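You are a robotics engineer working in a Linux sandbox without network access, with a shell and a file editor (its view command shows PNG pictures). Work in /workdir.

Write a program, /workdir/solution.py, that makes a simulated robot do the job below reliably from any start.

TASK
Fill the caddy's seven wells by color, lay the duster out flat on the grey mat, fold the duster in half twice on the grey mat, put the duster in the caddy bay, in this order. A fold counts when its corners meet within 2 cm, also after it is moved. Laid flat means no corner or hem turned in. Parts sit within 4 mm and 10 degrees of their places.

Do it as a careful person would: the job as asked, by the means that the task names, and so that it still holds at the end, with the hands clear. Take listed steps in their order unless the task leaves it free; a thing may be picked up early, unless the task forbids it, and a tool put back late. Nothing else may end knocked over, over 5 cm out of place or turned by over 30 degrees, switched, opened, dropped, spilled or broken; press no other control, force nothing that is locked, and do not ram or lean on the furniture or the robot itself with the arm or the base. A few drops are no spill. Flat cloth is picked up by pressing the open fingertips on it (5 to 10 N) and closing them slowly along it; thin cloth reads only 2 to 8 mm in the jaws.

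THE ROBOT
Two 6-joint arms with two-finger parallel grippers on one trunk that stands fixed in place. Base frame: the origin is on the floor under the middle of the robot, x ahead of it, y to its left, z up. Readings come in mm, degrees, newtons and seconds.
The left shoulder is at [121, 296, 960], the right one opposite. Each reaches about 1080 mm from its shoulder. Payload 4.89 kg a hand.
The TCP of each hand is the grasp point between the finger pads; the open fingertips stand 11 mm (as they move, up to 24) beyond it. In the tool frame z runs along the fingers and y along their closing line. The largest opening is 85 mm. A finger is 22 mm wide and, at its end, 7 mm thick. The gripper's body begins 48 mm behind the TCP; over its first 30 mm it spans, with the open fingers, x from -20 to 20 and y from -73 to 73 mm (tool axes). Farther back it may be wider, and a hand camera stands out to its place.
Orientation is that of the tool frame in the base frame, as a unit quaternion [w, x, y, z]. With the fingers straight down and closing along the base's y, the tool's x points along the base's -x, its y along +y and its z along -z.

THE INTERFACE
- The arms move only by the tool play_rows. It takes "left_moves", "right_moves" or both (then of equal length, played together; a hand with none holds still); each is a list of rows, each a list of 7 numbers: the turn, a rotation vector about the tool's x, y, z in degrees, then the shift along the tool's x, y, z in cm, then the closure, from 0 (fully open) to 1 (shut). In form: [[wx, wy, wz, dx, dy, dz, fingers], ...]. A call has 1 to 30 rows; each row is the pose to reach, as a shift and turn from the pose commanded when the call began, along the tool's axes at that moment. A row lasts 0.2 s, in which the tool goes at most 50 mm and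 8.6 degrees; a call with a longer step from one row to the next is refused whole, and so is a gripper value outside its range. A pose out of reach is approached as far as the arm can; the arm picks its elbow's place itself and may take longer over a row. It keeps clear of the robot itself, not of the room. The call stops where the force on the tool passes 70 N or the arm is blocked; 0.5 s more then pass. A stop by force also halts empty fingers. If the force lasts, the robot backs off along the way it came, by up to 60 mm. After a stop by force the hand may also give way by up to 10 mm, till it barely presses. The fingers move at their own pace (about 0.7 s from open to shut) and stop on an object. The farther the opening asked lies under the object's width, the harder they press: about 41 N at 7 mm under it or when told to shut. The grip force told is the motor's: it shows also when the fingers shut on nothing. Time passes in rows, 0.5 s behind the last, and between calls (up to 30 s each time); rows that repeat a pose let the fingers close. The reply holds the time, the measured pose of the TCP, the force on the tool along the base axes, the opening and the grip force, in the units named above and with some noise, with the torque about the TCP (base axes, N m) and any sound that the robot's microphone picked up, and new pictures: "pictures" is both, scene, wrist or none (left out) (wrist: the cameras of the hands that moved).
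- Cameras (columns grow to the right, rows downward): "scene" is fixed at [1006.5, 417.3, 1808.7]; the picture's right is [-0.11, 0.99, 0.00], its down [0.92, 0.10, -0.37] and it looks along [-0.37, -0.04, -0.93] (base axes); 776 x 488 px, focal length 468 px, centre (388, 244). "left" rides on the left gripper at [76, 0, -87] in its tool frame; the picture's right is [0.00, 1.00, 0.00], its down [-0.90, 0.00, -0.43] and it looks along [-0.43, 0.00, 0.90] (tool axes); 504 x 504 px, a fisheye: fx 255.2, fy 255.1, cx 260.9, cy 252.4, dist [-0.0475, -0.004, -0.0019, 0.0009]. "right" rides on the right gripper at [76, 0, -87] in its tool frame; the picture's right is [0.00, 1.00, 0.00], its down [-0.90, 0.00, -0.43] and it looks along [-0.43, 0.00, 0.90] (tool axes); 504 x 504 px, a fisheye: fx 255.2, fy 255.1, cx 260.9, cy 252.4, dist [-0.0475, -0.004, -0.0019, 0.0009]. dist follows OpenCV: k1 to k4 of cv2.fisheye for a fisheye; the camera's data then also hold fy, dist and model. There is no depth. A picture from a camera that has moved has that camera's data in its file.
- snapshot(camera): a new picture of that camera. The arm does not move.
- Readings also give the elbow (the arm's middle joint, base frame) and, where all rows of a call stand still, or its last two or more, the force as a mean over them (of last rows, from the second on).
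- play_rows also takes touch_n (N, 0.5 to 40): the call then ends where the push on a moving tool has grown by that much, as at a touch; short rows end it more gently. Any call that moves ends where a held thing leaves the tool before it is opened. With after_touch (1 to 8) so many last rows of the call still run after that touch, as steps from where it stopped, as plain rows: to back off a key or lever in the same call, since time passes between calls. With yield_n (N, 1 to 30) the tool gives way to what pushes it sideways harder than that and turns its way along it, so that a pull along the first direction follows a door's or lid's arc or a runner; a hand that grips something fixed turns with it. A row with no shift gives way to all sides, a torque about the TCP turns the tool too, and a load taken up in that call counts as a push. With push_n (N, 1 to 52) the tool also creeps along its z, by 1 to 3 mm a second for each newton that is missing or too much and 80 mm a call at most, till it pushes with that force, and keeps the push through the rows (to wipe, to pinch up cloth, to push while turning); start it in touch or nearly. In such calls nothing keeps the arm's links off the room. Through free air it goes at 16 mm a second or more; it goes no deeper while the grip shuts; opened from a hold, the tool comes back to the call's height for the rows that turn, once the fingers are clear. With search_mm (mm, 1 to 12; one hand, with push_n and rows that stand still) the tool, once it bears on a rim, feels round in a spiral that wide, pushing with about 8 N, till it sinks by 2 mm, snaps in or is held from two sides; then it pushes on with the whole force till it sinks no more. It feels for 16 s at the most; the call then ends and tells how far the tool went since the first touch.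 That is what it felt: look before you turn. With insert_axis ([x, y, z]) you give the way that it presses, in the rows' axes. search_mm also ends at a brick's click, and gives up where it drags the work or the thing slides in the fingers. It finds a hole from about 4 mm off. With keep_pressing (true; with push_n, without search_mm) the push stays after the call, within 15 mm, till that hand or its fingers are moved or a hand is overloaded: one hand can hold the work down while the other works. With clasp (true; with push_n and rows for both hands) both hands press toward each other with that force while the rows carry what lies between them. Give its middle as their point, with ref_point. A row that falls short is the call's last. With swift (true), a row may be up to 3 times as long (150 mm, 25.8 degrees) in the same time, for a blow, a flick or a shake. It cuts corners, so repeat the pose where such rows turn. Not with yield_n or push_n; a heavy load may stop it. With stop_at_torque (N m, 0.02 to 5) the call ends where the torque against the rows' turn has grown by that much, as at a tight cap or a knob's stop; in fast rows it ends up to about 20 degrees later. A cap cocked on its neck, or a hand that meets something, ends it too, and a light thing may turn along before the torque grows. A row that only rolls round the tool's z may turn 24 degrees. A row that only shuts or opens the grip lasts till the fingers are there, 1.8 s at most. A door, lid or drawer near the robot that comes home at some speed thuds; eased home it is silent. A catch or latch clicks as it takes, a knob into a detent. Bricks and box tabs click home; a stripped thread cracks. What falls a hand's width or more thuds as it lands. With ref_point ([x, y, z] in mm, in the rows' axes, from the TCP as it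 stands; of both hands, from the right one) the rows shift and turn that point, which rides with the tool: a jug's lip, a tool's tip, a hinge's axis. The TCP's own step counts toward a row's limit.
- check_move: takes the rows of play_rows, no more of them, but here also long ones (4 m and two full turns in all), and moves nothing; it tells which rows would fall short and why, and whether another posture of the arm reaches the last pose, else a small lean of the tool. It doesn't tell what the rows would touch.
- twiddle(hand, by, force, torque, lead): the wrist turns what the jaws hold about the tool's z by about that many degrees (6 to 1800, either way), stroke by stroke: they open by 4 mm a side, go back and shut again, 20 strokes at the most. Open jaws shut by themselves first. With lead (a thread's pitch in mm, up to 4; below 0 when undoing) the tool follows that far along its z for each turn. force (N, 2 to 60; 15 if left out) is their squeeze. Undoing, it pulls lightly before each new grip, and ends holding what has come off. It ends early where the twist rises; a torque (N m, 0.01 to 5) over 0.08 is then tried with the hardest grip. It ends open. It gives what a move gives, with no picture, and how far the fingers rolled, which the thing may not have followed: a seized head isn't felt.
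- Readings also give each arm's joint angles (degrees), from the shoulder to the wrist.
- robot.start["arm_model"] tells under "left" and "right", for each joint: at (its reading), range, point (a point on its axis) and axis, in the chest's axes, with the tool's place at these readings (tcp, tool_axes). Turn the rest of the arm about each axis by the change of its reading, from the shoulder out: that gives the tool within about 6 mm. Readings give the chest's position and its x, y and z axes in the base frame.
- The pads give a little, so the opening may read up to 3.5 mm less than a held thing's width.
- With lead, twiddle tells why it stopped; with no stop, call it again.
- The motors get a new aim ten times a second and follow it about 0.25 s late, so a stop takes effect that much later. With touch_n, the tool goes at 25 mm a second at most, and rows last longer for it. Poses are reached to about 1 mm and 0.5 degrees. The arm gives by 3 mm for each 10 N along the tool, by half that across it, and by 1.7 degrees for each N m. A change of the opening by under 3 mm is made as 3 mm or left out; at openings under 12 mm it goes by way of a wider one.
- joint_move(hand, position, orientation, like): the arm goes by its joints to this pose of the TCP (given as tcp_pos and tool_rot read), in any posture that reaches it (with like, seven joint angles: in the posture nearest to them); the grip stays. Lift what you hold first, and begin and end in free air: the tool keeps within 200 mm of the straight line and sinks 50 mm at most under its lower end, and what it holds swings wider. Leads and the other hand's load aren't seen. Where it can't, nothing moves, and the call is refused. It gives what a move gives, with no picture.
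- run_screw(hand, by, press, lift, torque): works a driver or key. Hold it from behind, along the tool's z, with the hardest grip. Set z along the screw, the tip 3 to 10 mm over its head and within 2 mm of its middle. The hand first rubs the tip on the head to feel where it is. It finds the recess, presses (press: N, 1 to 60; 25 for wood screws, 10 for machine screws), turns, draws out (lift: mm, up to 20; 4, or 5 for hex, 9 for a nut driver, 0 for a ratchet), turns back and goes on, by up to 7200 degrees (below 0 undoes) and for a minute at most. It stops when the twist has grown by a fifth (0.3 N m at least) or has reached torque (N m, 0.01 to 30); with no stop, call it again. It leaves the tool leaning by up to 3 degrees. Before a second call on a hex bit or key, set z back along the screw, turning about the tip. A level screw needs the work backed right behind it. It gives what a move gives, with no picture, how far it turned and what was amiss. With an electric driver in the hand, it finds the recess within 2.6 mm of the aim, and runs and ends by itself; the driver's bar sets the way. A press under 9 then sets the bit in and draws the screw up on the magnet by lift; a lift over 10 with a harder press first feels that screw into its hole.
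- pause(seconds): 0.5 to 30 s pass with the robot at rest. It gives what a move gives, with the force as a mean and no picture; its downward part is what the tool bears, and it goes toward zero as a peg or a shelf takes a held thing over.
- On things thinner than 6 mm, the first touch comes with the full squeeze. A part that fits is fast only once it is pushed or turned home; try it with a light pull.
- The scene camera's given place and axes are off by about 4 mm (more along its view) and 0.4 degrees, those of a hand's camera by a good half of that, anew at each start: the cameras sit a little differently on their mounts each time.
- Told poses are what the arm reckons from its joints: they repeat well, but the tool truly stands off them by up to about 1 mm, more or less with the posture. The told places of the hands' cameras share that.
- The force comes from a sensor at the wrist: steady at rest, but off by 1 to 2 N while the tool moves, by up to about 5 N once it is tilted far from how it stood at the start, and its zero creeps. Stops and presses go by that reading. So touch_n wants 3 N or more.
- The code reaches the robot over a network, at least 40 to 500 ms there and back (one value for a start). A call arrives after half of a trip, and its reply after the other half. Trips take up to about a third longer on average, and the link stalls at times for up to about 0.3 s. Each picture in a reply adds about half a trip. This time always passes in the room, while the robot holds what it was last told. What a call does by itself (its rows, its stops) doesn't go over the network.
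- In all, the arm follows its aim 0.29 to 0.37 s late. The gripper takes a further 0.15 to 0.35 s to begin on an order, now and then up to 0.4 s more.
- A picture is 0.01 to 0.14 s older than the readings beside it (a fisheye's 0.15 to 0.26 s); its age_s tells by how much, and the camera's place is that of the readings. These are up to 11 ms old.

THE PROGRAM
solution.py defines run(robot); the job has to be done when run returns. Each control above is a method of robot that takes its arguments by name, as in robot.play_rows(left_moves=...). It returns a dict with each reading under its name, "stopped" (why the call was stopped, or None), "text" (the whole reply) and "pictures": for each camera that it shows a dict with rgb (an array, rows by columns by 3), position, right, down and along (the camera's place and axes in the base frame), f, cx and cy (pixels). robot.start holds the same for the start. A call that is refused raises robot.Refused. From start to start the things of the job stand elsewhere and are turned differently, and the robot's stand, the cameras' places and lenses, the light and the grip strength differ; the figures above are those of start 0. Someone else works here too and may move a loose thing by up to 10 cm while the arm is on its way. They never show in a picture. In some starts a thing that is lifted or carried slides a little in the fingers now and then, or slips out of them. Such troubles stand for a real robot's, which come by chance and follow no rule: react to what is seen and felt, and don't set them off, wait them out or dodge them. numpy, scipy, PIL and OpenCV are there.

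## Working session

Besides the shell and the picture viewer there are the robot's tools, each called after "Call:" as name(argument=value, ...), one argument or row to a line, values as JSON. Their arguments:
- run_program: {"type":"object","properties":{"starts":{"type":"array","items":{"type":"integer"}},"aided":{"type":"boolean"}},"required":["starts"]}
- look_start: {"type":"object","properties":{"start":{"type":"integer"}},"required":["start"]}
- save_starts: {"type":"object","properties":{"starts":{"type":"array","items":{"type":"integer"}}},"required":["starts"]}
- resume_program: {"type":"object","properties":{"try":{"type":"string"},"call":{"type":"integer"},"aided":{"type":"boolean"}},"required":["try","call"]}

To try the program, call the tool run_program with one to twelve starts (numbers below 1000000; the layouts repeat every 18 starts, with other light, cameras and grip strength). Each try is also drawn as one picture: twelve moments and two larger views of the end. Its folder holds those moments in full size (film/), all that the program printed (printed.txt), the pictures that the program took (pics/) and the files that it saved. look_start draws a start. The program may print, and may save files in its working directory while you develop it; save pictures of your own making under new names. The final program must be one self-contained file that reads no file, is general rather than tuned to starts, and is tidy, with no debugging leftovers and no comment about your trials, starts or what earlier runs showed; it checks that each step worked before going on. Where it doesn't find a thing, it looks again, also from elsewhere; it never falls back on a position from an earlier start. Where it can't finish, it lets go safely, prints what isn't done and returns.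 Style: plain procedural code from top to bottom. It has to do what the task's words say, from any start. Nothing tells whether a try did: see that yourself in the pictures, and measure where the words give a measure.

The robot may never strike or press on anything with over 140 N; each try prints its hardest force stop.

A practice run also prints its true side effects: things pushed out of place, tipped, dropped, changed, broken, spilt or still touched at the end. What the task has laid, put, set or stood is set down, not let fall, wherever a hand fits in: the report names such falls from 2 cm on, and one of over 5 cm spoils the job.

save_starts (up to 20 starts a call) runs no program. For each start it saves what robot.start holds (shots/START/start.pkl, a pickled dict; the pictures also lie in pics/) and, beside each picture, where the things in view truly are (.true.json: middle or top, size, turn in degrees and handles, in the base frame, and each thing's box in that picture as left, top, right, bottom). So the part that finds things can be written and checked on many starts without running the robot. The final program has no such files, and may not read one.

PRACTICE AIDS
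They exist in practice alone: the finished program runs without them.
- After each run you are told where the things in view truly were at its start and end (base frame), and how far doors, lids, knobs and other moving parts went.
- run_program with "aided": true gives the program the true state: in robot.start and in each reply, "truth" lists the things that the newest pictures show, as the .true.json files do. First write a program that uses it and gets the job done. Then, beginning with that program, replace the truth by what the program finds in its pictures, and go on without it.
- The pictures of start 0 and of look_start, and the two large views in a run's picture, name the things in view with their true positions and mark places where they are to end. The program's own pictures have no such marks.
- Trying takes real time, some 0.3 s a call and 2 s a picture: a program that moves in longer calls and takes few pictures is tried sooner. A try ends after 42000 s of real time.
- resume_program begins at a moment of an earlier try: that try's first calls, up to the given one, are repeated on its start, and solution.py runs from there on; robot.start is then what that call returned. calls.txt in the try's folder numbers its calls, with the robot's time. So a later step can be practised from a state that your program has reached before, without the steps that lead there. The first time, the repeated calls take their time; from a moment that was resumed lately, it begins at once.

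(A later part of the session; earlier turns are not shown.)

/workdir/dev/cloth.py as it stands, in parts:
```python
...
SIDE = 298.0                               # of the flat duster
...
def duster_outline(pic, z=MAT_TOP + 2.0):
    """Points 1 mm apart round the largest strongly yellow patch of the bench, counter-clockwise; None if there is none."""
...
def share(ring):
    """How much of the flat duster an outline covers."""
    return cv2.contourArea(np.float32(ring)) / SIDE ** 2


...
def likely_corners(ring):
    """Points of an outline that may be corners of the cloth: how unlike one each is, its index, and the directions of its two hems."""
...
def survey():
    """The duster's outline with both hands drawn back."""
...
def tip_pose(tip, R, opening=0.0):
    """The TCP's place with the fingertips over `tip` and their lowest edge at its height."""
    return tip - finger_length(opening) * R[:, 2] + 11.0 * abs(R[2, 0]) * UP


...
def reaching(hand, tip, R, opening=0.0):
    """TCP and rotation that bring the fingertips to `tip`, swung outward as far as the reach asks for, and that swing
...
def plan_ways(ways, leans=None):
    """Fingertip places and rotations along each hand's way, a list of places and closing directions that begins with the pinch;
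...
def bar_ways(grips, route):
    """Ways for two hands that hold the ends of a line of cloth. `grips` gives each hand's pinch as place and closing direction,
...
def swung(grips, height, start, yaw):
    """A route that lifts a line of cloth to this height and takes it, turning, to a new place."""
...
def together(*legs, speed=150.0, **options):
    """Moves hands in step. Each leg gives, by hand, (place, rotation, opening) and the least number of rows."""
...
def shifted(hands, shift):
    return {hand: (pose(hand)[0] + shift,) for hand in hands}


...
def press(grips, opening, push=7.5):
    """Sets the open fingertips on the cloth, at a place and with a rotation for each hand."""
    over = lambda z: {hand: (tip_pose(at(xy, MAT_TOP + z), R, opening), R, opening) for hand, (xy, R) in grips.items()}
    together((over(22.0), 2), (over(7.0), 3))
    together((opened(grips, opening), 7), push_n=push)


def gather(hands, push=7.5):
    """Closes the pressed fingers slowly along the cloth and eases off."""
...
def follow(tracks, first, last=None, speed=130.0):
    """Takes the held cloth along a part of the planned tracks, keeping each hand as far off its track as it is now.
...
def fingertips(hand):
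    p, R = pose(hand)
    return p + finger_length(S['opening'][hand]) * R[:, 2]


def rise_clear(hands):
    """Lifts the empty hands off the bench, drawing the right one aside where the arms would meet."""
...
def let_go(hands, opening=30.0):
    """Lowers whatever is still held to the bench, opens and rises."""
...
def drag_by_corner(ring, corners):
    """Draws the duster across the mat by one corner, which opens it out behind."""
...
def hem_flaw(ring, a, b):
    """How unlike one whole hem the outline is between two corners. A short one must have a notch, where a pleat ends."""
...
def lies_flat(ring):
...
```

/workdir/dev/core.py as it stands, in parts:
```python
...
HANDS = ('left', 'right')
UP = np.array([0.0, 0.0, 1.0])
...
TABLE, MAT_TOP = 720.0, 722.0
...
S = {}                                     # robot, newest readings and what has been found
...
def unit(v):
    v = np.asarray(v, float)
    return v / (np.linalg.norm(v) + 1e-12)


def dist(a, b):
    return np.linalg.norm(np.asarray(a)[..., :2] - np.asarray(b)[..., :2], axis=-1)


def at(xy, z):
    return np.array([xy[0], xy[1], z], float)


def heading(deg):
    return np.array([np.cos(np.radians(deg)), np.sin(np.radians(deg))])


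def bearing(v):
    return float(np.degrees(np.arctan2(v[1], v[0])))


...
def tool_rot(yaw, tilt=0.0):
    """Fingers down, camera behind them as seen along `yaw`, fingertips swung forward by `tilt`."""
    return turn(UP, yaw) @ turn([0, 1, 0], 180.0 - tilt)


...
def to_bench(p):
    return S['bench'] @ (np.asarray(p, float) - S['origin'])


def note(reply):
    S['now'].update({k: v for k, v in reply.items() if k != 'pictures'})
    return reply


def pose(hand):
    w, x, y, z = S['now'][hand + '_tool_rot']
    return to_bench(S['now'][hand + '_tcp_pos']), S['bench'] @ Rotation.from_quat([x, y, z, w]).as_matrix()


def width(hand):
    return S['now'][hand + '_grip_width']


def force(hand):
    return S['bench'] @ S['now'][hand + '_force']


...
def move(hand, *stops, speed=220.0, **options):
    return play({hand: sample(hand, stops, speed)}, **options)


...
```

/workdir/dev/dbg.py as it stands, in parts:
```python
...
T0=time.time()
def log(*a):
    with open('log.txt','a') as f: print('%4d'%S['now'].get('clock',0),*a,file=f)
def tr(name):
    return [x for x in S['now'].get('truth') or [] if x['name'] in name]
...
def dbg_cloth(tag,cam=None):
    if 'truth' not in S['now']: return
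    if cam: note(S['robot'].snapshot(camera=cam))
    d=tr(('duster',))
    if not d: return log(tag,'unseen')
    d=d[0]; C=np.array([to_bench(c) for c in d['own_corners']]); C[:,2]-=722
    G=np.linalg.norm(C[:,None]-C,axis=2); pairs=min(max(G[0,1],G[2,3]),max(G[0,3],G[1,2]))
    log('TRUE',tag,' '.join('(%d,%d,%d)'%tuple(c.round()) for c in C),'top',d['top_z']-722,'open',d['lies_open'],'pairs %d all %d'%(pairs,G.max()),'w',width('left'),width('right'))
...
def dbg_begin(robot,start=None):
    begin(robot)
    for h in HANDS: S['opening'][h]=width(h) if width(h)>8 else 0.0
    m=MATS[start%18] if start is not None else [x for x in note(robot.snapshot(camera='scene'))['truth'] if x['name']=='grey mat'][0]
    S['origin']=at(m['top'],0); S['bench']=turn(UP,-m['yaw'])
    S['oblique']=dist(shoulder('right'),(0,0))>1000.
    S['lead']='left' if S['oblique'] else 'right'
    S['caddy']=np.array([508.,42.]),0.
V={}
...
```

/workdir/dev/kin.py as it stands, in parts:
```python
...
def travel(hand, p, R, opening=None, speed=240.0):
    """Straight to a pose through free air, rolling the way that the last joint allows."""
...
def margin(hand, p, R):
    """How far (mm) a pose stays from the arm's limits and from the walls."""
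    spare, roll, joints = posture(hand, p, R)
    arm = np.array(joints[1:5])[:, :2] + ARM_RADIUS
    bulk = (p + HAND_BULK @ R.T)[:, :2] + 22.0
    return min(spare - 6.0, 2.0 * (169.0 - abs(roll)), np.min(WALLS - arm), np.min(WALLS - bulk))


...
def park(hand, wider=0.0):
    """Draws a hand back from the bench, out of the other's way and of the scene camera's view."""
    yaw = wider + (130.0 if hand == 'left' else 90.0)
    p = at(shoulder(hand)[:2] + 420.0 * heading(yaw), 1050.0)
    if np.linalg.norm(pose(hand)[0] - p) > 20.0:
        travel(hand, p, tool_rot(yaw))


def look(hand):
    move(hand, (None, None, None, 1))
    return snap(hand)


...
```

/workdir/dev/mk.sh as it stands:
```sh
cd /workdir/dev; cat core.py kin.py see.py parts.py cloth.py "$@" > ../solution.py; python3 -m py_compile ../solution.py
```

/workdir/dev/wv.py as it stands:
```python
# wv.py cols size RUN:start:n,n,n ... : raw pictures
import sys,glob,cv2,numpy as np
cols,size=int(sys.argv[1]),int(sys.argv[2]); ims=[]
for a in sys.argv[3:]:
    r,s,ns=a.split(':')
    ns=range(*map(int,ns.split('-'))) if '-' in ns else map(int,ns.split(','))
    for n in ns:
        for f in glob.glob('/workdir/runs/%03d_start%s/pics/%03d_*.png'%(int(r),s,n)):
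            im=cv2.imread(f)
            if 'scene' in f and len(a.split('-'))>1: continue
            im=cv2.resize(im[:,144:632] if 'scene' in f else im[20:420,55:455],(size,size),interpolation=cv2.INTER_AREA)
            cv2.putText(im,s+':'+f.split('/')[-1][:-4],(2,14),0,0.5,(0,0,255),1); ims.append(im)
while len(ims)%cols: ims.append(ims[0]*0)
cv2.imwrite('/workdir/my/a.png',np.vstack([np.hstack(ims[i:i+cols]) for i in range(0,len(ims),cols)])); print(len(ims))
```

View /workdir/my/a.png

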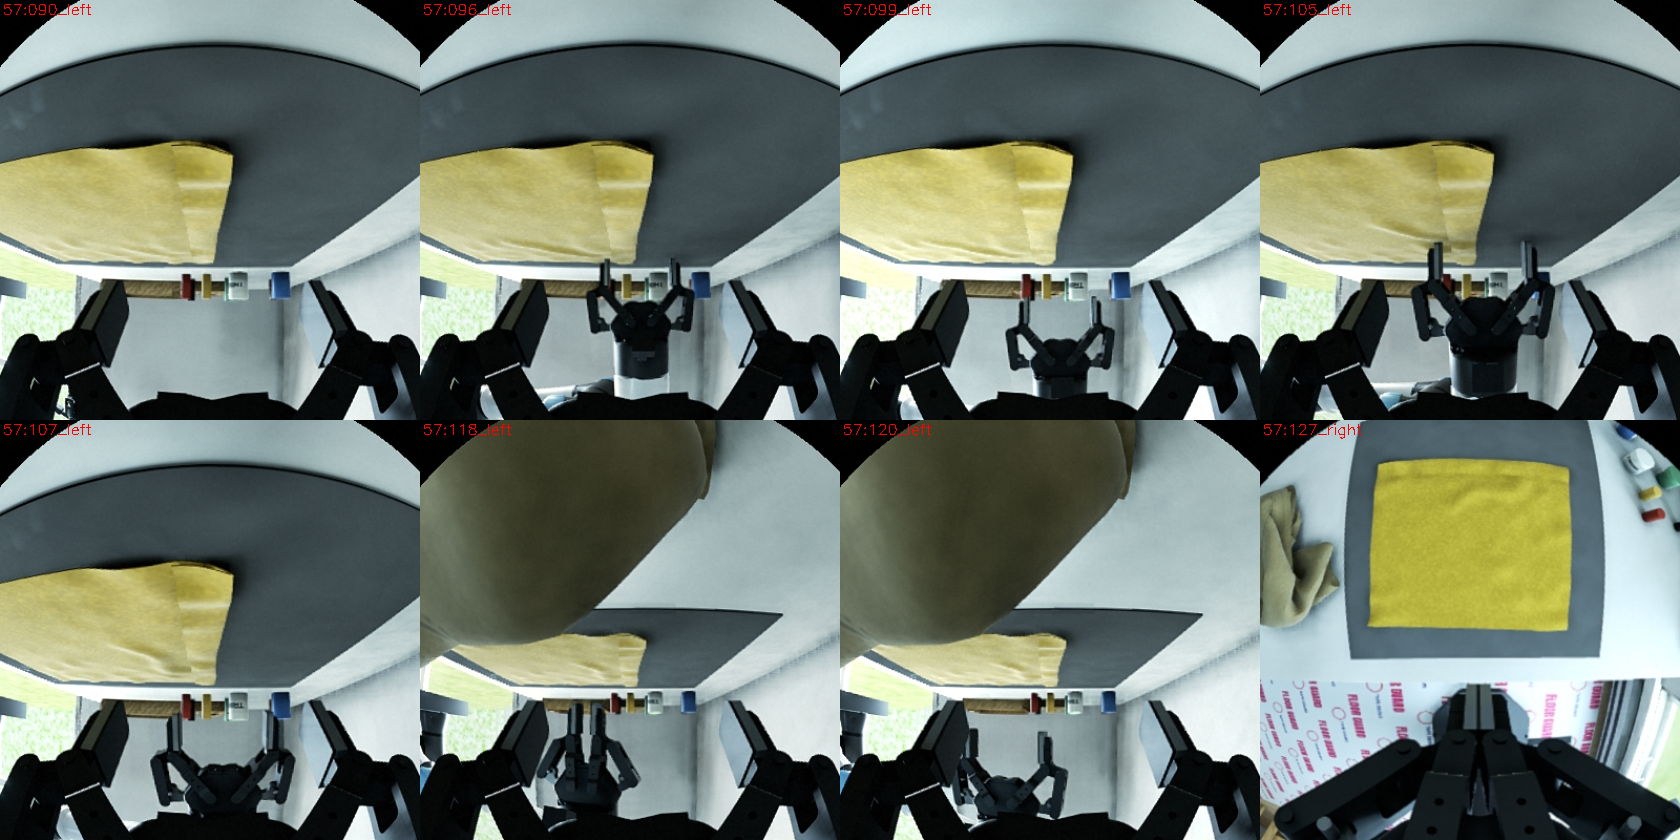

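```bash
cd /workdir/dev; cat > e10.py <<'EOF'

def see(tag):
    note(S['robot'].snapshot(camera='left')); d=tr(('duster',))[0]
    C=np.array([to_bench(c) for c in d['own_corners']]); C[:,2]-=722
    log(tag,C[0].round(),C[1].round(),'top',d['top_z']-722,d['lies_open'],'F',force('right'),'T',S['bench']@S['now']['right_torque'],'w',width('right'),'tip',(fingertips('right')-MAT_TOP*UP).round(1))

def iron(hand, anchor, outward, R, push=6.0):
    R = reaching(hand, at(anchor + 42.0 * outward, MAT_TOP), R)[1]
    stop = lambda w, z: (tip_pose(at(anchor + w / 2 * outward, z), R, w), R, w)
    travel(hand, *stop(14.0, MAT_TOP + 60.0))
    press({hand: (anchor + 7.0 * outward, R)}, 14.0, push)
    see('pressed')
    for a,b in ((18,34),(38,50),(54,66),(70,85)):
        z = (fingertips(hand) - 11.0 * abs(R[2, 0]) * UP)[2]
        move(hand, *[(*stop(w, z), 1) for w in np.linspace(a, b, 5)], (None, None, None, 2), push_n=push)
        see('w')
    move(hand, (pose(hand)[0] + 8.0 * UP, None, None, 2), (pose(hand)[0] + 55.0 * UP,))
    see('up')

def run(robot):
    dbg_begin(robot,57)
    Q=tool_rot(0.,50.)
    travel('left', tip_pose(at((20,75),MAT_TOP+25),Q),Q,85.)
    up=np.array([0.,1.])
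    R=tool_rot(0.) if margin('right',at((100,80),800),tool_rot(0.))>0 else tool_rot(180.)
    iron('right',np.array([128.,15.]),up,R)
    h='right'; xy=np.array([128.,62.])
    R = reaching(h, at(xy, MAT_TOP), R)[1]
    move(h,(tip_pose(at(xy,MAT_TOP+40),R),R,0.))
    press({h:(xy,R)},0.,5.); see('B pressed')
    for k in range(4):
        move(h,(pose(h)[0]+[0,15,0],None,None,5),(None,None,None,2),push_n=5.); see('B')
    move(h, (pose(h)[0] + 8.0 * UP, None, None, 2), (pose(h)[0] + 55.0 * UP,)); see('up')
EOF
sh mk.sh dbg.py e10.py
```

```text
(no output)
```

Call:
resume_program(
  try="097_start57",
  call=67,
  aided=true,
)

```text
start 57: the program ran to its end; ended at 212 s after 29 calls; force stops 0; side effects: none; picture: runs/101_start57/film.png
truly, at the start (base frame, mm): paint pot middle [931.0, -249.0, 746.0], turned -151.0 degrees; paint pot middle [926.0, -325.0, 746.0], turned 73.0 degrees; paint pot middle [1018.0, -252.0, 746.0], turned 13.0 degrees; wax stick middle [869.0, -263.0, 745.0], turned -116.0 degrees; wax stick middle [827.0, -264.0, 745.0], turned -18.0 degrees; wax stick middle [1026.0, -364.0, 745.0], turned 45.0 degrees; wax stick middle [830.0, -346.0, 745.0], turned -105.0 degrees; duster middle [654.0, -272.0, 735.0], its own corners [[638.0, -208.0, 721.0], [557.0, -256.0, 721.0], [773.0, -309.0, 721.0], [727.0, -180.0, 722.0]], 32% lying open; grey mat top [798.0, 25.0, 722.0], turned -90.0 degrees; caddy bay top [686.0, -483.0, 726.0], turned -90.0 degrees; touch-up caddy middle [748.0, -483.0, 738.0], turned -90.0 degrees
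truly, at the end (base frame, mm): paint pot middle [931.0, -249.0, 746.0], turned -151.0 degrees; paint pot middle [926.0, -325.0, 746.0], turned 73.0 degrees; paint pot middle [1018.0, -252.0, 746.0], turned 13.0 degrees; wax stick middle [869.0, -263.0, 745.0], turned -116.0 degrees; wax stick middle [827.0, -264.0, 745.0], turned -18.0 degrees; wax stick middle [1026.0, -364.0, 745.0], turned 45.0 degrees; wax stick middle [830.0, -346.0, 745.0], turned -105.0 degrees; duster middle [803.0, 16.0, 726.0], its own corners [[949.0, -106.0, 736.0], [692.0, -146.0, 724.0], [642.0, 144.0, 726.0], [924.0, 171.0, 723.0]], 88% lying open; grey mat top [798.0, 25.0, 722.0], turned -90.0 degrees; caddy bay top [686.0, -483.0, 726.0], turned -90.0 degrees; work shorts middle [768.0, 380.0, 746.0], its own corners (two of the hem, then the upper outer ends) [[845.0, 352.0, 721.0], [668.0, 344.0, 721.0], [779.0, 384.0, 741.0], [789.0, 355.0, 748.0]], the middle of its top edge [840.0, 339.0, 744.0], 21% lying open; touch-up caddy middle [748.0, -483.0, 738.0], turned -90.0 degrees
```

```bash
cd /workdir/dev; cat ../runs/101_start57/log.txt | cut -c1-170; python3 wv.py 4 420 101:57:68-999
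```

```text
 179 pressed [145.  55.   1.] [ 138. -176.    1.] top 8.0 0.89 F [ 0.2 -2.   6.4] T [-0.   -0.07  0.  ] w 14.1 tip [127.7  22.    2. ]
 182 w [145.  56.   1.] [ 138. -176.    1.] top 8.0 0.89 F [ 0.5 -5.5  6.6] T [-0.01  0.05  0.  ] w 34.6 tip [128.   30.8   1.8]
 184 w [145.  75.   4.] [ 138. -175.    1.] top 16.0 0.89 F [-0.  -4.8  7.1] T [-0.13  0.04  0.  ] w 51.3 tip [128.1  40.3   1.4]
 188 w [144.  90.   5.] [ 140. -170.    1.] top 14.0 0.89 F [-0.5 -2.   7.3] T [ 0.01  0.01 -0.01] w 66.9 tip [128.2  48.7   1.6]
 190 w [140. 110.  11.] [ 141. -165.    1.] top 29.0 0.9 F [-0.8 -3.7  6.4] T [-0.11 -0.01 -0.01] w 85.5 tip [127.6  56.6   0.9]
 193 up [139. 121.  13.] [ 142. -164.    1.] top 14.0 0.96 F [ 0.4 -0.3 -0.6] T [ 0.05  0.06 -0.01] w 85.1 tip [127.5  56.7  52.3]
 199 B pressed [139. 121.  13.] [ 142. -164.    1.] top 14.0 0.96 F [ 1.1 -2.7  5.9] T [0.07 0.04 0.02] w 0.0 tip [128.6  62.1   1.5]
 202 B [138. 123.  13.] [ 145. -155.    1.] top 14.0 0.96 F [-0.4 -3.4  4.1] T [0.01 0.09 0.01] w 0.0 tip [128.1  76.2   1.5]
 204 B [138. 124.  13.] [ 154. -138.    1.] top 21.0 0.92 F [-0.9 -2.4  4.8] T [ 0.02 -0.06  0.  ] w 0.0 tip [128.4  91.6   1.4]
 207 B [136. 132.  13.] [ 162. -123.    1.] top 24.0 0.9 F [-1.  -3.4  4.4] T [-0.02  0.06  0.01] w 0.0 tip [128.4 106.2   1.5]
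 209 B [134. 148.  14.] [ 171. -106.    1.] top 26.0 0.88 F [ 0.4 -4.8  6.1] T [-0.02  0.06  0.01] w 0.0 tip [128.5 121.1   1.6]
 211 up [131. 151.  14.] [ 171. -106.    2.] top 27.0 0.88 F [ 0.3  0.1 -0.6] T [-0.02  0.05 -0.01] w 0.0 tip [128.3 122.1  53.8]
12
```

View /workdir/my/a.png

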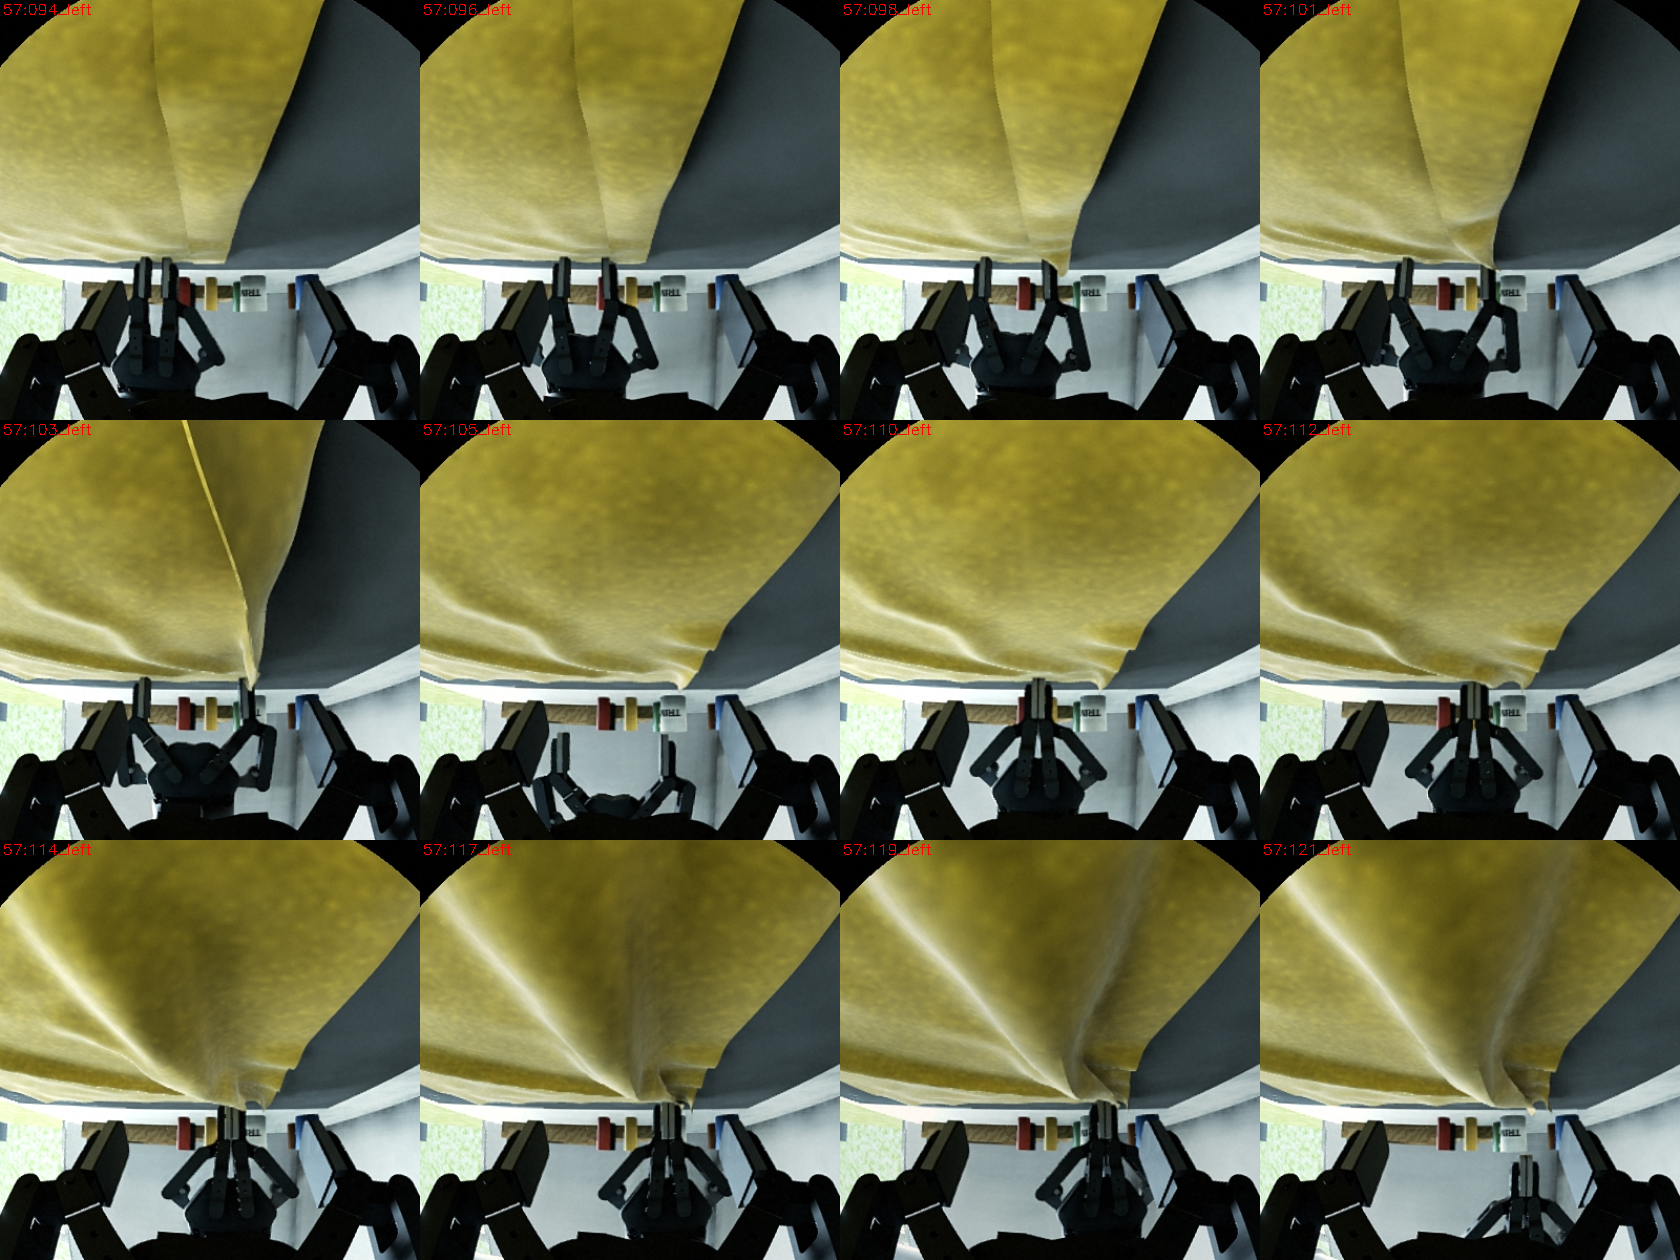

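```bash
cd /workdir/dev; cp cloth.py old_cloth_5.txt; cat > e8.py <<'EOF'
import os,re
def iron(strokes, push=6.0):
    """By hand: anchor, outward, R."""
    stop = lambda w, z: {hand: (tip_pose(at(anchor + w / 2 * outward, z[hand]), R, w), R, w) for hand, (anchor, outward, R) in strokes.items()}
    together((stop(14.0, dict.fromkeys(strokes, MAT_TOP + 35.0)), 2))
    press({hand: (anchor + 7.0 * outward, R) for hand, (anchor, outward, R) in strokes.items()}, 14.0, push)
    z = {hand: fingertips(hand)[2] - 11.0 * abs(R[2, 0]) for hand, (_, _, R) in strokes.items()}
    together(*[(stop(w, z), 1) for w in np.linspace(18.0, 85.0, 17)], ({}, 2), push_n=push)
    log('  ironed',[(force(h).round().tolist(),width(h)) for h in strokes],S['now']['stopped'] or '')
    together((shifted(strokes, 8.0 * UP), 2), (shifted(strokes, 40.0 * UP), 1))

def plan_lay(ring, a, b):
    yaw, centre = (-80.0, np.array([14.0, -30.0])) if S['oblique'] else (0.0, np.array([0.0, -48.0]))
    ends = [(ring[a[1]], a[2], heading(bearing(a[2]) + 90.0)), (ring[b[1]], b[3], heading(bearing(b[3]) - 90.0))]
    order = 1 if (ends[1][0] - ends[0][0]) @ heading(yaw) > 0 else -1
    ends, ahead = ends[::order], heading(yaw + 90.0 * order)
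    end = centre + (SIDE / 2 - 25.0 - V['inside']) * ahead
    grips = {hand: (corner + 16.0 * along + V['inside'] * inward, bearing(inward)) for hand, (corner, along, inward) in zip(HANDS, ends)}
    route = swung(grips, 300.0, end - 285.0 * ahead, yaw)
    route += [(end - back * ahead, z, route[-1][2], SIDE - 36.0) for back, z in ((285.0, 300.0), (260.0, 250.0), (80.0, 80.0), (10.0, 25.0), (0.0, 12.0))]
    return plan_ways(bar_ways(grips, route)), {hand: (e[0], unit(e[1] + e[2])) for hand, e in zip(HANDS, ends)}, ahead

def pinch_corners(tracks, corners):
    grips = {}
    for hand, (corner, inward) in corners.items():
        xy, R = tracks[hand][0][0][:2], reaching(hand, *tracks[hand][0])[1]
        travel(hand, tip_pose(at(xy, MAT_TOP + 70.0), R), R, 85.0)
        ring = duster_outline(look(hand))
        near = [] if ring is None else ring[dist(ring, corner) < 28.0]
        if len(near) < 20:
            return False
        seen = near[np.argmin(near @ inward)]
        grips[hand] = xy + seen - corner, R
    press(grips, V['W'] if len(grips)>1 else 45.)
    return gather(list(grips))

def lay_by_hem(ring, corners):
    pairs = sorted(((hem_flaw(ring, a, b), a, b) for a, b in itertools.permutations(corners, 2)), key=lambda pair: pair[0])
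    for flaw, a, b in pairs:
        if flaw>13: break
        tracks, held, ahead = plan_lay(ring, a, b)
        log('pair',round(flaw,1),ring[a[1]].round(),ring[b[1]].round(),ahead.round(),bool(tracks))
        if tracks:
            if pinch_corners(tracks, held) and follow(tracks, 1, 6):
                together(({hand: reaching(hand, *track[6])[:2] for hand, track in tracks.items()}, 8), touch_n=7.0)
                log('  taut', dist(fingertips('left'), fingertips('right')).round(), force('left'), force('right'), width('left'), width('right'))
                if follow(tracks, 7):
                    ends={h:fingertips(h)[:2] for h in HANDS}
                    together(({h:(pose(h)[0]+at(18*ahead,-5),None,40.) for h in HANDS},5),(shifted(HANDS,at(28*ahead,-5)),3),(shifted(HANDS,at(28*ahead,35)),2))
                    dbg_cloth('let go','left')
                    for back in V['backs']:
                        iron({h:(ends[h]-back*ahead,ahead,reaching(h,at(ends[h]+20*ahead,MAT_TOP),tracks[h][-1][1])[1]) for h in HANDS})
                        dbg_cloth('ironed','left')
                    rise_clear(HANDS)
                    for hand in HANDS: park(hand, 35.0 * (S['oblique'] and hand == 'left'))
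                    return True
            let_go(HANDS, 45.0)
            return True
    return False

def run(robot):
    dbg_begin(robot)
    m=re.search(r'start(\d+)',os.getcwd()); n=int(m.group(1))
    k=n//18%3
    V.update([dict(inside=15.,W=45.,backs=[45.]),dict(inside=30.,W=40.,backs=[55.,25.]),dict(inside=15.,W=45.,backs=[55.,25.])][k])
    log('WELLS variant',k)
    lays=0
    for attempt in range(5):
        ring=survey()
        lies_flat(ring)
        if lays==2: break
        corners=likely_corners(ring)
        if share(ring) < 0.42 or not lay_by_hem(ring, corners): drag_by_corner(ring, corners)
        else: lays+=1
    log('END',time.time()-T0)
EOF
sh mk.sh dbg.py e8.py
```

```text
(no output)
```

Call:
run_program(
  starts=[57,63,59,75,81,77,93,99,95],
  aided=true,
)

```text
start 57: the program ran to its end; ended at 172 s after 69 calls; force stops 0; side effects: none; picture: runs/102_start57/film.png
truly, at the start (base frame, mm): paint pot middle [931.0, -249.0, 746.0], turned -151.0 degrees; paint pot middle [926.0, -325.0, 746.0], turned 73.0 degrees; paint pot middle [1018.0, -252.0, 746.0], turned 13.0 degrees; wax stick middle [869.0, -263.0, 745.0], turned -116.0 degrees; wax stick middle [827.0, -264.0, 745.0], turned -18.0 degrees; wax stick middle [1026.0, -364.0, 745.0], turned 45.0 degrees; wax stick middle [830.0, -346.0, 745.0], turned -105.0 degrees; duster middle [654.0, -272.0, 735.0], its own corners [[638.0, -208.0, 721.0], [557.0, -256.0, 721.0], [773.0, -309.0, 721.0], [727.0, -180.0, 722.0]], 32% lying open; grey mat top [798.0, 25.0, 722.0], turned -90.0 degrees; caddy bay top [686.0, -483.0, 726.0], turned -90.0 degrees; touch-up caddy middle [748.0, -483.0, 738.0], turned -90.0 degrees
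truly, at the end (base frame, mm): paint pot middle [931.0, -249.0, 746.0], turned -151.0 degrees; paint pot middle [926.0, -325.0, 746.0], turned 73.0 degrees; paint pot middle [1018.0, -252.0, 746.0], turned 13.0 degrees; wax stick middle [869.0, -263.0, 745.0], turned -116.0 degrees; wax stick middle [827.0, -264.0, 745.0], turned -18.0 degrees; wax stick middle [1026.0, -364.0, 745.0], turned 45.0 degrees; wax stick middle [830.0, -346.0, 745.0], turned -105.0 degrees; duster middle [751.0, 30.0, 723.0], its own corners [[610.0, 185.0, 723.0], [600.0, -112.0, 723.0], [894.0, -120.0, 723.0], [904.0, 171.0, 729.0]], 100% lying open; grey mat top [798.0, 25.0, 722.0], turned -90.0 degrees; caddy bay top [686.0, -483.0, 726.0], turned -90.0 degrees; touch-up caddy middle [748.0, -483.0, 738.0], turned -90.0 degrees

start 63: the program ran to its end; ended at 161 s after 70 calls; force stops 0; side effects: none; picture: runs/102_start63/film.png
truly, at the start (base frame, mm): paint pot middle [837.0, -380.0, 746.0], turned 84.0 degrees; paint pot middle [1025.0, -562.0, 746.0], turned 155.0 degrees; paint pot middle [904.0, -407.0, 746.0], turned 91.0 degrees; wax stick middle [984.0, -450.0, 745.0], turned -4.0 degrees; wax stick middle [886.0, -360.0, 745.0], turned -100.0 degrees; wax stick middle [1026.0, -389.0, 745.0], turned -118.0 degrees; wax stick middle [878.0, -458.0, 745.0], turned -95.0 degrees; duster middle [693.0, -421.0, 735.0], its own corners [[646.0, -349.0, 721.0], [598.0, -427.0, 720.0], [822.0, -448.0, 721.0], [801.0, -345.0, 722.0]], 34% lying open; grey mat top [798.0, -125.0, 722.0], turned -90.0 degrees; caddy bay top [686.0, -633.0, 726.0], turned -90.0 degrees; touch-up caddy middle [748.0, -633.0, 738.0], turned -90.0 degrees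; work shorts middle [768.0, 230.0, 746.0], its own corners (two of the hem, then the upper outer ends) [[845.0, 202.0, 721.0], [668.0, 194.0, 721.0], [779.0, 234.0, 741.0], [789.0, 205.0, 748.0]], the middle of its top edge [840.0, 189.0, 744.0], 21% lying open
truly, at the end (base frame, mm): paint pot middle [837.0, -381.0, 746.0], turned 84.0 degrees; paint pot middle [1025.0, -562.0, 746.0], turned 155.0 degrees; paint pot middle [904.0, -407.0, 746.0], turned 91.0 degrees; wax stick middle [984.0, -450.0, 745.0], turned -4.0 degrees; wax stick middle [886.0, -360.0, 745.0], turned -100.0 degrees; wax stick middle [1026.0, -389.0, 745.0], turned -118.0 degrees; wax stick middle [878.0, -458.0, 745.0], turned -95.0 degrees; duster middle [763.0, -125.0, 724.0], its own corners [[613.0, 22.0, 723.0], [625.0, -266.0, 723.0], [917.0, -263.0, 723.0], [905.0, 9.0, 727.0]], 97% lying open; grey mat top [798.0, -125.0, 722.0], turned -90.0 degrees; caddy bay top [686.0, -633.0, 726.0], turned -90.0 degrees

start 59: the program ran to its end; ended at 122 s after 49 calls; force stops 0; side effects: none; picture: runs/102_start59/film.png
truly, at the start (base frame, mm): paint pot middle [936.0, 420.0, 746.0], turned 73.0 degrees; paint pot middle [863.0, 345.0, 746.0], turned -86.0 degrees; paint pot middle [847.0, 467.0, 746.0], turned -79.0 degrees; wax stick middle [1041.0, 483.0, 745.0], turned 9.0 degrees; wax stick middle [928.0, 497.0, 745.0], turned 20.0 degrees; wax stick middle [898.0, 585.0, 745.0], turned -138.0 degrees; wax stick middle [793.0, 375.0, 745.0], turned -44.0 degrees; duster middle [707.0, 240.0, 736.0], its own corners [[630.0, 251.0, 721.0], [630.0, 160.0, 721.0], [795.0, 314.0, 721.0], [693.0, 366.0, 722.0]], 36% lying open; grey mat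 top [582.0, 547.0, 722.0], turned -45.0 degrees; caddy bay top [862.0, 108.0, 726.0], turned -45.0 degrees; work shorts middle [310.0, 776.0, 746.0], its own corners (two of the hem, then the upper outer ends) [[384.0, 811.0, 721.0], [265.0, 680.0, 721.0], [314.0, 787.0, 741.0], [342.0, 773.0, 748.0]], the middle of its top edge [389.0, 798.0, 744.0], 21% lying open
truly, at the end (base frame, mm): paint pot middle [936.0, 420.0, 746.0], turned 73.0 degrees; paint pot middle [863.0, 345.0, 746.0], turned -86.0 degrees; paint pot middle [847.0, 467.0, 746.0], turned -79.0 degrees; wax stick middle [1041.0, 483.0, 745.0], turned 9.0 degrees; wax stick middle [928.0, 497.0, 745.0], turned 20.0 degrees; wax stick middle [898.0, 585.0, 745.0], turned -138.0 degrees; wax stick middle [793.0, 375.0, 745.0], turned -44.0 degrees; duster middle [583.0, 463.0, 723.0], its own corners [[394.0, 384.0, 721.0], [656.0, 273.0, 722.0], [755.0, 548.0, 723.0], [508.0, 655.0, 723.0]], 95% lying open; grey mat top [582.0, 547.0, 722.0], turned -45.0 degrees; caddy bay top [862.0, 108.0, 726.0], turned -45.0 degrees; folded work shorts middle [71.0, 1007.0, 744.0], turned -44.0 degrees; folded work shorts middle [63.0, 1006.0, 728.0], turned -46.0 degrees; work shorts middle [310.0, 776.0, 746.0], its own corners (two of the hem, then the upper outer ends) [[384.0, 811.0, 721.0], [265.0, 680.0, 721.0], [314.0, 787.0, 741.0], [342.0, 773.0, 748.0]], the middle of its top edge [389.0, 798.0, 744.0], 21% lying open

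start 75: the program ran to its end; ended at 206 s after 81 calls; force stops 0; side effects: none; picture: runs/102_start75/film.png
truly, at the start (base frame, mm): paint pot middle [931.0, -249.0, 746.0], turned -151.0 degrees; paint pot middle [926.0, -325.0, 746.0], turned 73.0 degrees; paint pot middle [1018.0, -252.0, 746.0], turned 13.0 degrees; wax stick middle [869.0, -263.0, 745.0], turned -116.0 degrees; wax stick middle [827.0, -264.0, 745.0], turned -18.0 degrees; wax stick middle [1026.0, -364.0, 745.0], turned 45.0 degrees; wax stick middle [830.0, -346.0, 745.0], turned -105.0 degrees; duster middle [654.0, -272.0, 735.0], its own corners [[638.0, -208.0, 721.0], [557.0, -256.0, 721.0], [773.0, -309.0, 721.0], [727.0, -180.0, 722.0]], 32% lying open; grey mat top [798.0, 25.0, 722.0], turned -90.0 degrees; caddy bay top [686.0, -483.0, 726.0], turned -90.0 degrees; touch-up caddy middle [748.0, -483.0, 738.0], turned -90.0 degrees; work shorts middle [768.0, 380.0, 746.0], its own corners (two of the hem, then the upper outer ends) [[845.0, 352.0, 721.0], [668.0, 344.0, 721.0], [779.0, 384.0, 741.0], [789.0, 355.0, 748.0]], the middle of its top edge [840.0, 339.0, 744.0], 21% lying open
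truly, at the end (base frame, mm): paint pot middle [931.0, -249.0, 746.0], turned -151.0 degrees; paint pot middle [926.0, -325.0, 746.0], turned 73.0 degrees; paint pot middle [1018.0, -252.0, 746.0], turned 13.0 degrees; wax stick middle [869.0, -263.0, 745.0], turned -116.0 degrees; wax stick middle [827.0, -264.0, 745.0], turned -18.0 degrees; wax stick middle [1026.0, -364.0, 745.0], turned 45.0 degrees; wax stick middle [830.0, -346.0, 745.0], turned -105.0 degrees; duster middle [743.0, 26.0, 723.0], its own corners [[593.0, -118.0, 723.0], [888.0, -121.0, 723.0], [891.0, 175.0, 723.0], [597.0, 170.0, 732.0]], 100% lying open; grey mat top [798.0, 25.0, 722.0], turned -90.0 degrees; caddy bay top [686.0, -483.0, 726.0], turned -90.0 degrees; touch-up caddy middle [748.0, -483.0, 738.0], turned -90.0 degrees

start 81: the program ran to its end; ended at 181 s after 81 calls; force stops 0; side effects: none; picture: runs/102_start81/film.png
truly, at the start (base frame, mm): paint pot middle [837.0, -380.0, 746.0], turned 84.0 degrees; paint pot middle [1025.0, -562.0, 746.0], turned 155.0 degrees; paint pot middle [904.0, -407.0, 746.0], turned 91.0 degrees; wax stick middle [984.0, -450.0, 745.0], turned -4.0 degrees; wax stick middle [886.0, -360.0, 745.0], turned -100.0 degrees; wax stick middle [1026.0, -389.0, 745.0], turned -118.0 degrees; wax stick middle [878.0, -458.0, 745.0], turned -95.0 degrees; duster middle [693.0, -421.0, 735.0], its own corners [[646.0, -349.0, 721.0], [598.0, -427.0, 720.0], [822.0, -448.0, 721.0], [801.0, -345.0, 722.0]], 34% lying open; grey mat top [798.0, -125.0, 722.0], turned -90.0 degrees; caddy bay top [686.0, -633.0, 726.0], turned -90.0 degrees
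truly, at the end (base frame, mm): paint pot middle [838.0, -381.0, 746.0], turned 85.0 degrees; paint pot middle [1025.0, -562.0, 746.0], turned 155.0 degrees; paint pot middle [904.0, -407.0, 746.0], turned 91.0 degrees; wax stick middle [984.0, -450.0, 745.0], turned -4.0 degrees; wax stick middle [886.0, -360.0, 745.0], turned -100.0 degrees; wax stick middle [1026.0, -389.0, 745.0], turned -118.0 degrees; wax stick middle [878.0, -458.0, 745.0], turned -95.0 degrees; duster middle [737.0, -128.0, 725.0], its own corners [[594.0, 21.0, 727.0], [585.0, -249.0, 729.0], [881.0, -275.0, 723.0], [869.0, 11.0, 723.0]], 93% lying open; grey mat top [798.0, -125.0, 722.0], turned -90.0 degrees; caddy bay top [686.0, -633.0, 726.0], turned -90.0 degrees

start 77: the program ran to its end; ended at 200 s after 86 calls; force stops 0; side effects: none; picture: runs/102_start77/film.png
truly, at the start (base frame, mm): paint pot middle [936.0, 420.0, 746.0], turned 73.0 degrees; paint pot middle [863.0, 345.0, 746.0], turned -86.0 degrees; paint pot middle [847.0, 467.0, 746.0], turned -79.0 degrees; wax stick middle [1041.0, 483.0, 745.0], turned 9.0 degrees; wax stick middle [928.0, 497.0, 745.0], turned 20.0 degrees; wax stick middle [898.0, 585.0, 745.0], turned -138.0 degrees; wax stick middle [793.0, 375.0, 745.0], turned -44.0 degrees; duster middle [707.0, 240.0, 736.0], its own corners [[630.0, 251.0, 721.0], [630.0, 160.0, 721.0], [795.0, 314.0, 721.0], [693.0, 366.0, 722.0]], 36% lying open; grey mat top [582.0, 547.0, 722.0], turned -45.0 degrees; caddy bay top [862.0, 108.0, 726.0], turned -45.0 degrees; work shorts middle [310.0, 776.0, 746.0], its own corners (two of the hem, then the upper outer ends) [[384.0, 811.0, 721.0], [265.0, 680.0, 721.0], [314.0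, 787.0, 741.0], [342.0, 773.0, 748.0]], the middle of its top edge [389.0, 798.0, 744.0], 21% lying open
truly, at the end (base frame, mm): paint pot middle [936.0, 420.0, 746.0], turned 73.0 degrees; paint pot middle [863.0, 345.0, 746.0], turned -86.0 degrees; paint pot middle [847.0, 467.0, 746.0], turned -79.0 degrees; wax stick middle [1041.0, 483.0, 745.0], turned 9.0 degrees; wax stick middle [928.0, 497.0, 745.0], turned 20.0 degrees; wax stick middle [898.0, 585.0, 745.0], turned -138.0 degrees; wax stick middle [793.0, 375.0, 745.0], turned -44.0 degrees; duster middle [561.0, 521.0, 723.0], its own corners [[581.0, 321.0, 723.0], [762.0, 552.0, 728.0], [523.0, 725.0, 727.0], [365.0, 500.0, 723.0]], 96% lying open; grey mat top [582.0, 547.0, 722.0], turned -45.0 degrees; caddy bay top [862.0, 108.0, 726.0], turned -45.0 degrees; folded work shorts middle [71.0, 1007.0, 744.0], turned -44.0 degrees; folded work shorts middle [63.0, 1006.0, 728.0], turned -46.0 degrees; work shorts middle [310.0, 776.0, 746.0], its own corners (two of the hem, then the upper outer ends) [[384.0, 811.0, 721.0], [265.0, 680.0, 721.0], [314.0, 787.0, 741.0], [342.0, 773.0, 748.0]], the middle of its top edge [389.0, 798.0, 744.0], 21% lying open

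start 93: the program ran to its end; ended at 187 s after 81 calls; force stops 0; side effects: none; picture: runs/102_start93/film.png
truly, at the start (base frame, mm): paint pot middle [931.0, -249.0, 746.0], turned -151.0 degrees; paint pot middle [926.0, -325.0, 746.0], turned 73.0 degrees; paint pot middle [1018.0, -252.0, 746.0], turned 13.0 degrees; wax stick middle [869.0, -263.0, 745.0], turned -116.0 degrees; wax stick middle [827.0, -264.0, 745.0], turned -18.0 degrees; wax stick middle [1026.0, -364.0, 745.0], turned 45.0 degrees; wax stick middle [830.0, -346.0, 745.0], turned -105.0 degrees; duster middle [654.0, -272.0, 735.0], its own corners [[638.0, -208.0, 721.0], [557.0, -256.0, 721.0], [773.0, -309.0, 721.0], [727.0, -180.0, 722.0]], 32% lying open; grey mat top [798.0, 25.0, 722.0], turned -90.0 degrees; caddy bay top [686.0, -483.0, 726.0], turned -90.0 degrees; touch-up caddy middle [748.0, -483.0, 738.0], turned -90.0 degrees
truly, at the end (base frame, mm): paint pot middle [931.0, -249.0, 746.0], turned -151.0 degrees; paint pot middle [926.0, -325.0, 746.0], turned 73.0 degrees; paint pot middle [1018.0, -252.0, 746.0], turned 13.0 degrees; wax stick middle [869.0, -263.0, 745.0], turned -116.0 degrees; wax stick middle [827.0, -264.0, 745.0], turned -18.0 degrees; wax stick middle [1026.0, -364.0, 745.0], turned 45.0 degrees; wax stick middle [830.0, -346.0, 745.0], turned -105.0 degrees; duster middle [714.0, 23.0, 723.0], its own corners [[586.0, 158.0, 723.0], [571.0, -102.0, 721.0], [845.0, -140.0, 723.0], [870.0, 156.0, 723.0]], 97% lying open; grey mat top [798.0, 25.0, 722.0], turned -90.0 degrees; caddy bay top [686.0, -483.0, 726.0], turned -90.0 degrees; touch-up caddy middle [748.0, -483.0, 738.0], turned -90.0 degrees

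start 99: the program ran to its end; ended at 192 s after 81 calls; force stops 0; side effects: none; picture: runs/102_start99/film.png
truly, at the start (base frame, mm): paint pot middle [837.0, -381.0, 746.0], turned 84.0 degrees; paint pot middle [1025.0, -562.0, 746.0], turned 155.0 degrees; paint pot middle [904.0, -408.0, 746.0], turned 91.0 degrees; wax stick middle [984.0, -450.0, 745.0], turned -4.0 degrees; wax stick middle [885.0, -361.0, 745.0], turned -100.0 degrees; wax stick middle [1026.0, -389.0, 745.0], turned -118.0 degrees; wax stick middle [877.0, -459.0, 745.0], turned -95.0 degrees; duster middle [692.0, -421.0, 735.0], its own corners [[646.0, -349.0, 721.0], [598.0, -427.0, 720.0], [822.0, -448.0, 721.0], [801.0, -346.0, 722.0]], 34% lying open; grey mat top [798.0, -125.0, 722.0], turned -90.0 degrees; caddy bay top [686.0, -633.0, 726.0], turned -90.0 degrees; work shorts middle [768.0, 229.0, 746.0], its own corners (two of the hem, then the upper outer ends) [[845.0, 202.0, 721.0], [668.0, 193.0, 721.0], [779.0, 234.0, 741.0], [789.0, 204.0, 748.0]], the middle of its top edge [840.0, 189.0, 744.0], 21% lying open
truly, at the end (base frame, mm): paint pot middle [837.0, -381.0, 746.0], turned 84.0 degrees; paint pot middle [1025.0, -562.0, 746.0], turned 155.0 degrees; paint pot middle [904.0, -408.0, 746.0], turned 91.0 degrees; wax stick middle [984.0, -450.0, 745.0], turned -4.0 degrees; wax stick middle [885.0, -361.0, 745.0], turned -100.0 degrees; wax stick middle [1026.0, -389.0, 745.0], turned -118.0 degrees; wax stick middle [877.0, -459.0, 745.0], turned -95.0 degrees; duster middle [737.0, -132.0, 723.0], its own corners [[583.0, 12.0, 723.0], [597.0, -282.0, 723.0], [893.0, -268.0, 729.0], [881.0, 19.0, 723.0]], 98% lying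 open; grey mat top [798.0, -125.0, 722.0], turned -90.0 degrees; caddy bay top [686.0, -633.0, 726.0], turned -90.0 degrees

start 95: the program ran to its end; ended at 126 s after 50 calls; force stops 0; side effects: none; picture: runs/102_start95/film.png
truly, at the start (base frame, mm): paint pot middle [936.0, 420.0, 746.0], turned 73.0 degrees; paint pot middle [863.0, 345.0, 746.0], turned -86.0 degrees; paint pot middle [847.0, 467.0, 746.0], turned -79.0 degrees; wax stick middle [1041.0, 483.0, 745.0], turned 9.0 degrees; wax stick middle [928.0, 497.0, 745.0], turned 20.0 degrees; wax stick middle [898.0, 585.0, 745.0], turned -138.0 degrees; wax stick middle [793.0, 375.0, 745.0], turned -44.0 degrees; duster middle [707.0, 240.0, 736.0], its own corners [[630.0, 251.0, 721.0], [630.0, 160.0, 721.0], [795.0, 314.0, 721.0], [693.0, 366.0, 722.0]], 36% lying open; grey mat top [582.0, 547.0, 722.0], turned -45.0 degrees; caddy bay top [862.0, 108.0, 726.0], turned -45.0 degrees; work shorts middle [310.0, 776.0, 746.0], its own corners (two of the hem, then the upper outer ends) [[384.0, 811.0, 721.0], [265.0, 680.0, 721.0], [314.0, 787.0, 741.0], [342.0, 773.0, 748.0]], the middle of its top edge [389.0, 798.0, 744.0], 21% lying open
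truly, at the end (base frame, mm): paint pot middle [936.0, 420.0, 746.0], turned 73.0 degrees; paint pot middle [863.0, 345.0, 746.0], turned -86.0 degrees; paint pot middle [847.0, 467.0, 746.0], turned -79.0 degrees; wax stick middle [1041.0, 483.0, 745.0], turned 9.0 degrees; wax stick middle [928.0, 497.0, 745.0], turned 20.0 degrees; wax stick middle [898.0, 585.0, 745.0], turned -138.0 degrees; wax stick middle [793.0, 375.0, 745.0], turned -44.0 degrees; duster middle [597.0, 456.0, 729.0], its own corners [[425.0, 389.0, 723.0], [648.0, 281.0, 722.0], [749.0, 474.0, 723.0], [540.0, 617.0, 723.0]], 74% lying open; grey mat top [582.0, 547.0, 722.0], turned -45.0 degrees; caddy bay top [862.0, 108.0, 726.0], turned -45.0 degrees; folded work shorts middle [71.0, 1007.0, 744.0], turned -44.0 degrees; folded work shorts middle [63.0, 1006.0, 728.0], turned -46.0 degrees; work shorts middle [310.0, 776.0, 746.0], its own corners (two of the hem, then the upper outer ends) [[384.0, 811.0, 721.0], [265.0, 680.0, 721.0], [314.0, 787.0, 741.0], [342.0, 773.0, 748.0]], the middle of its top edge [389.0, 798.0, 744.0], 21% lying open
```

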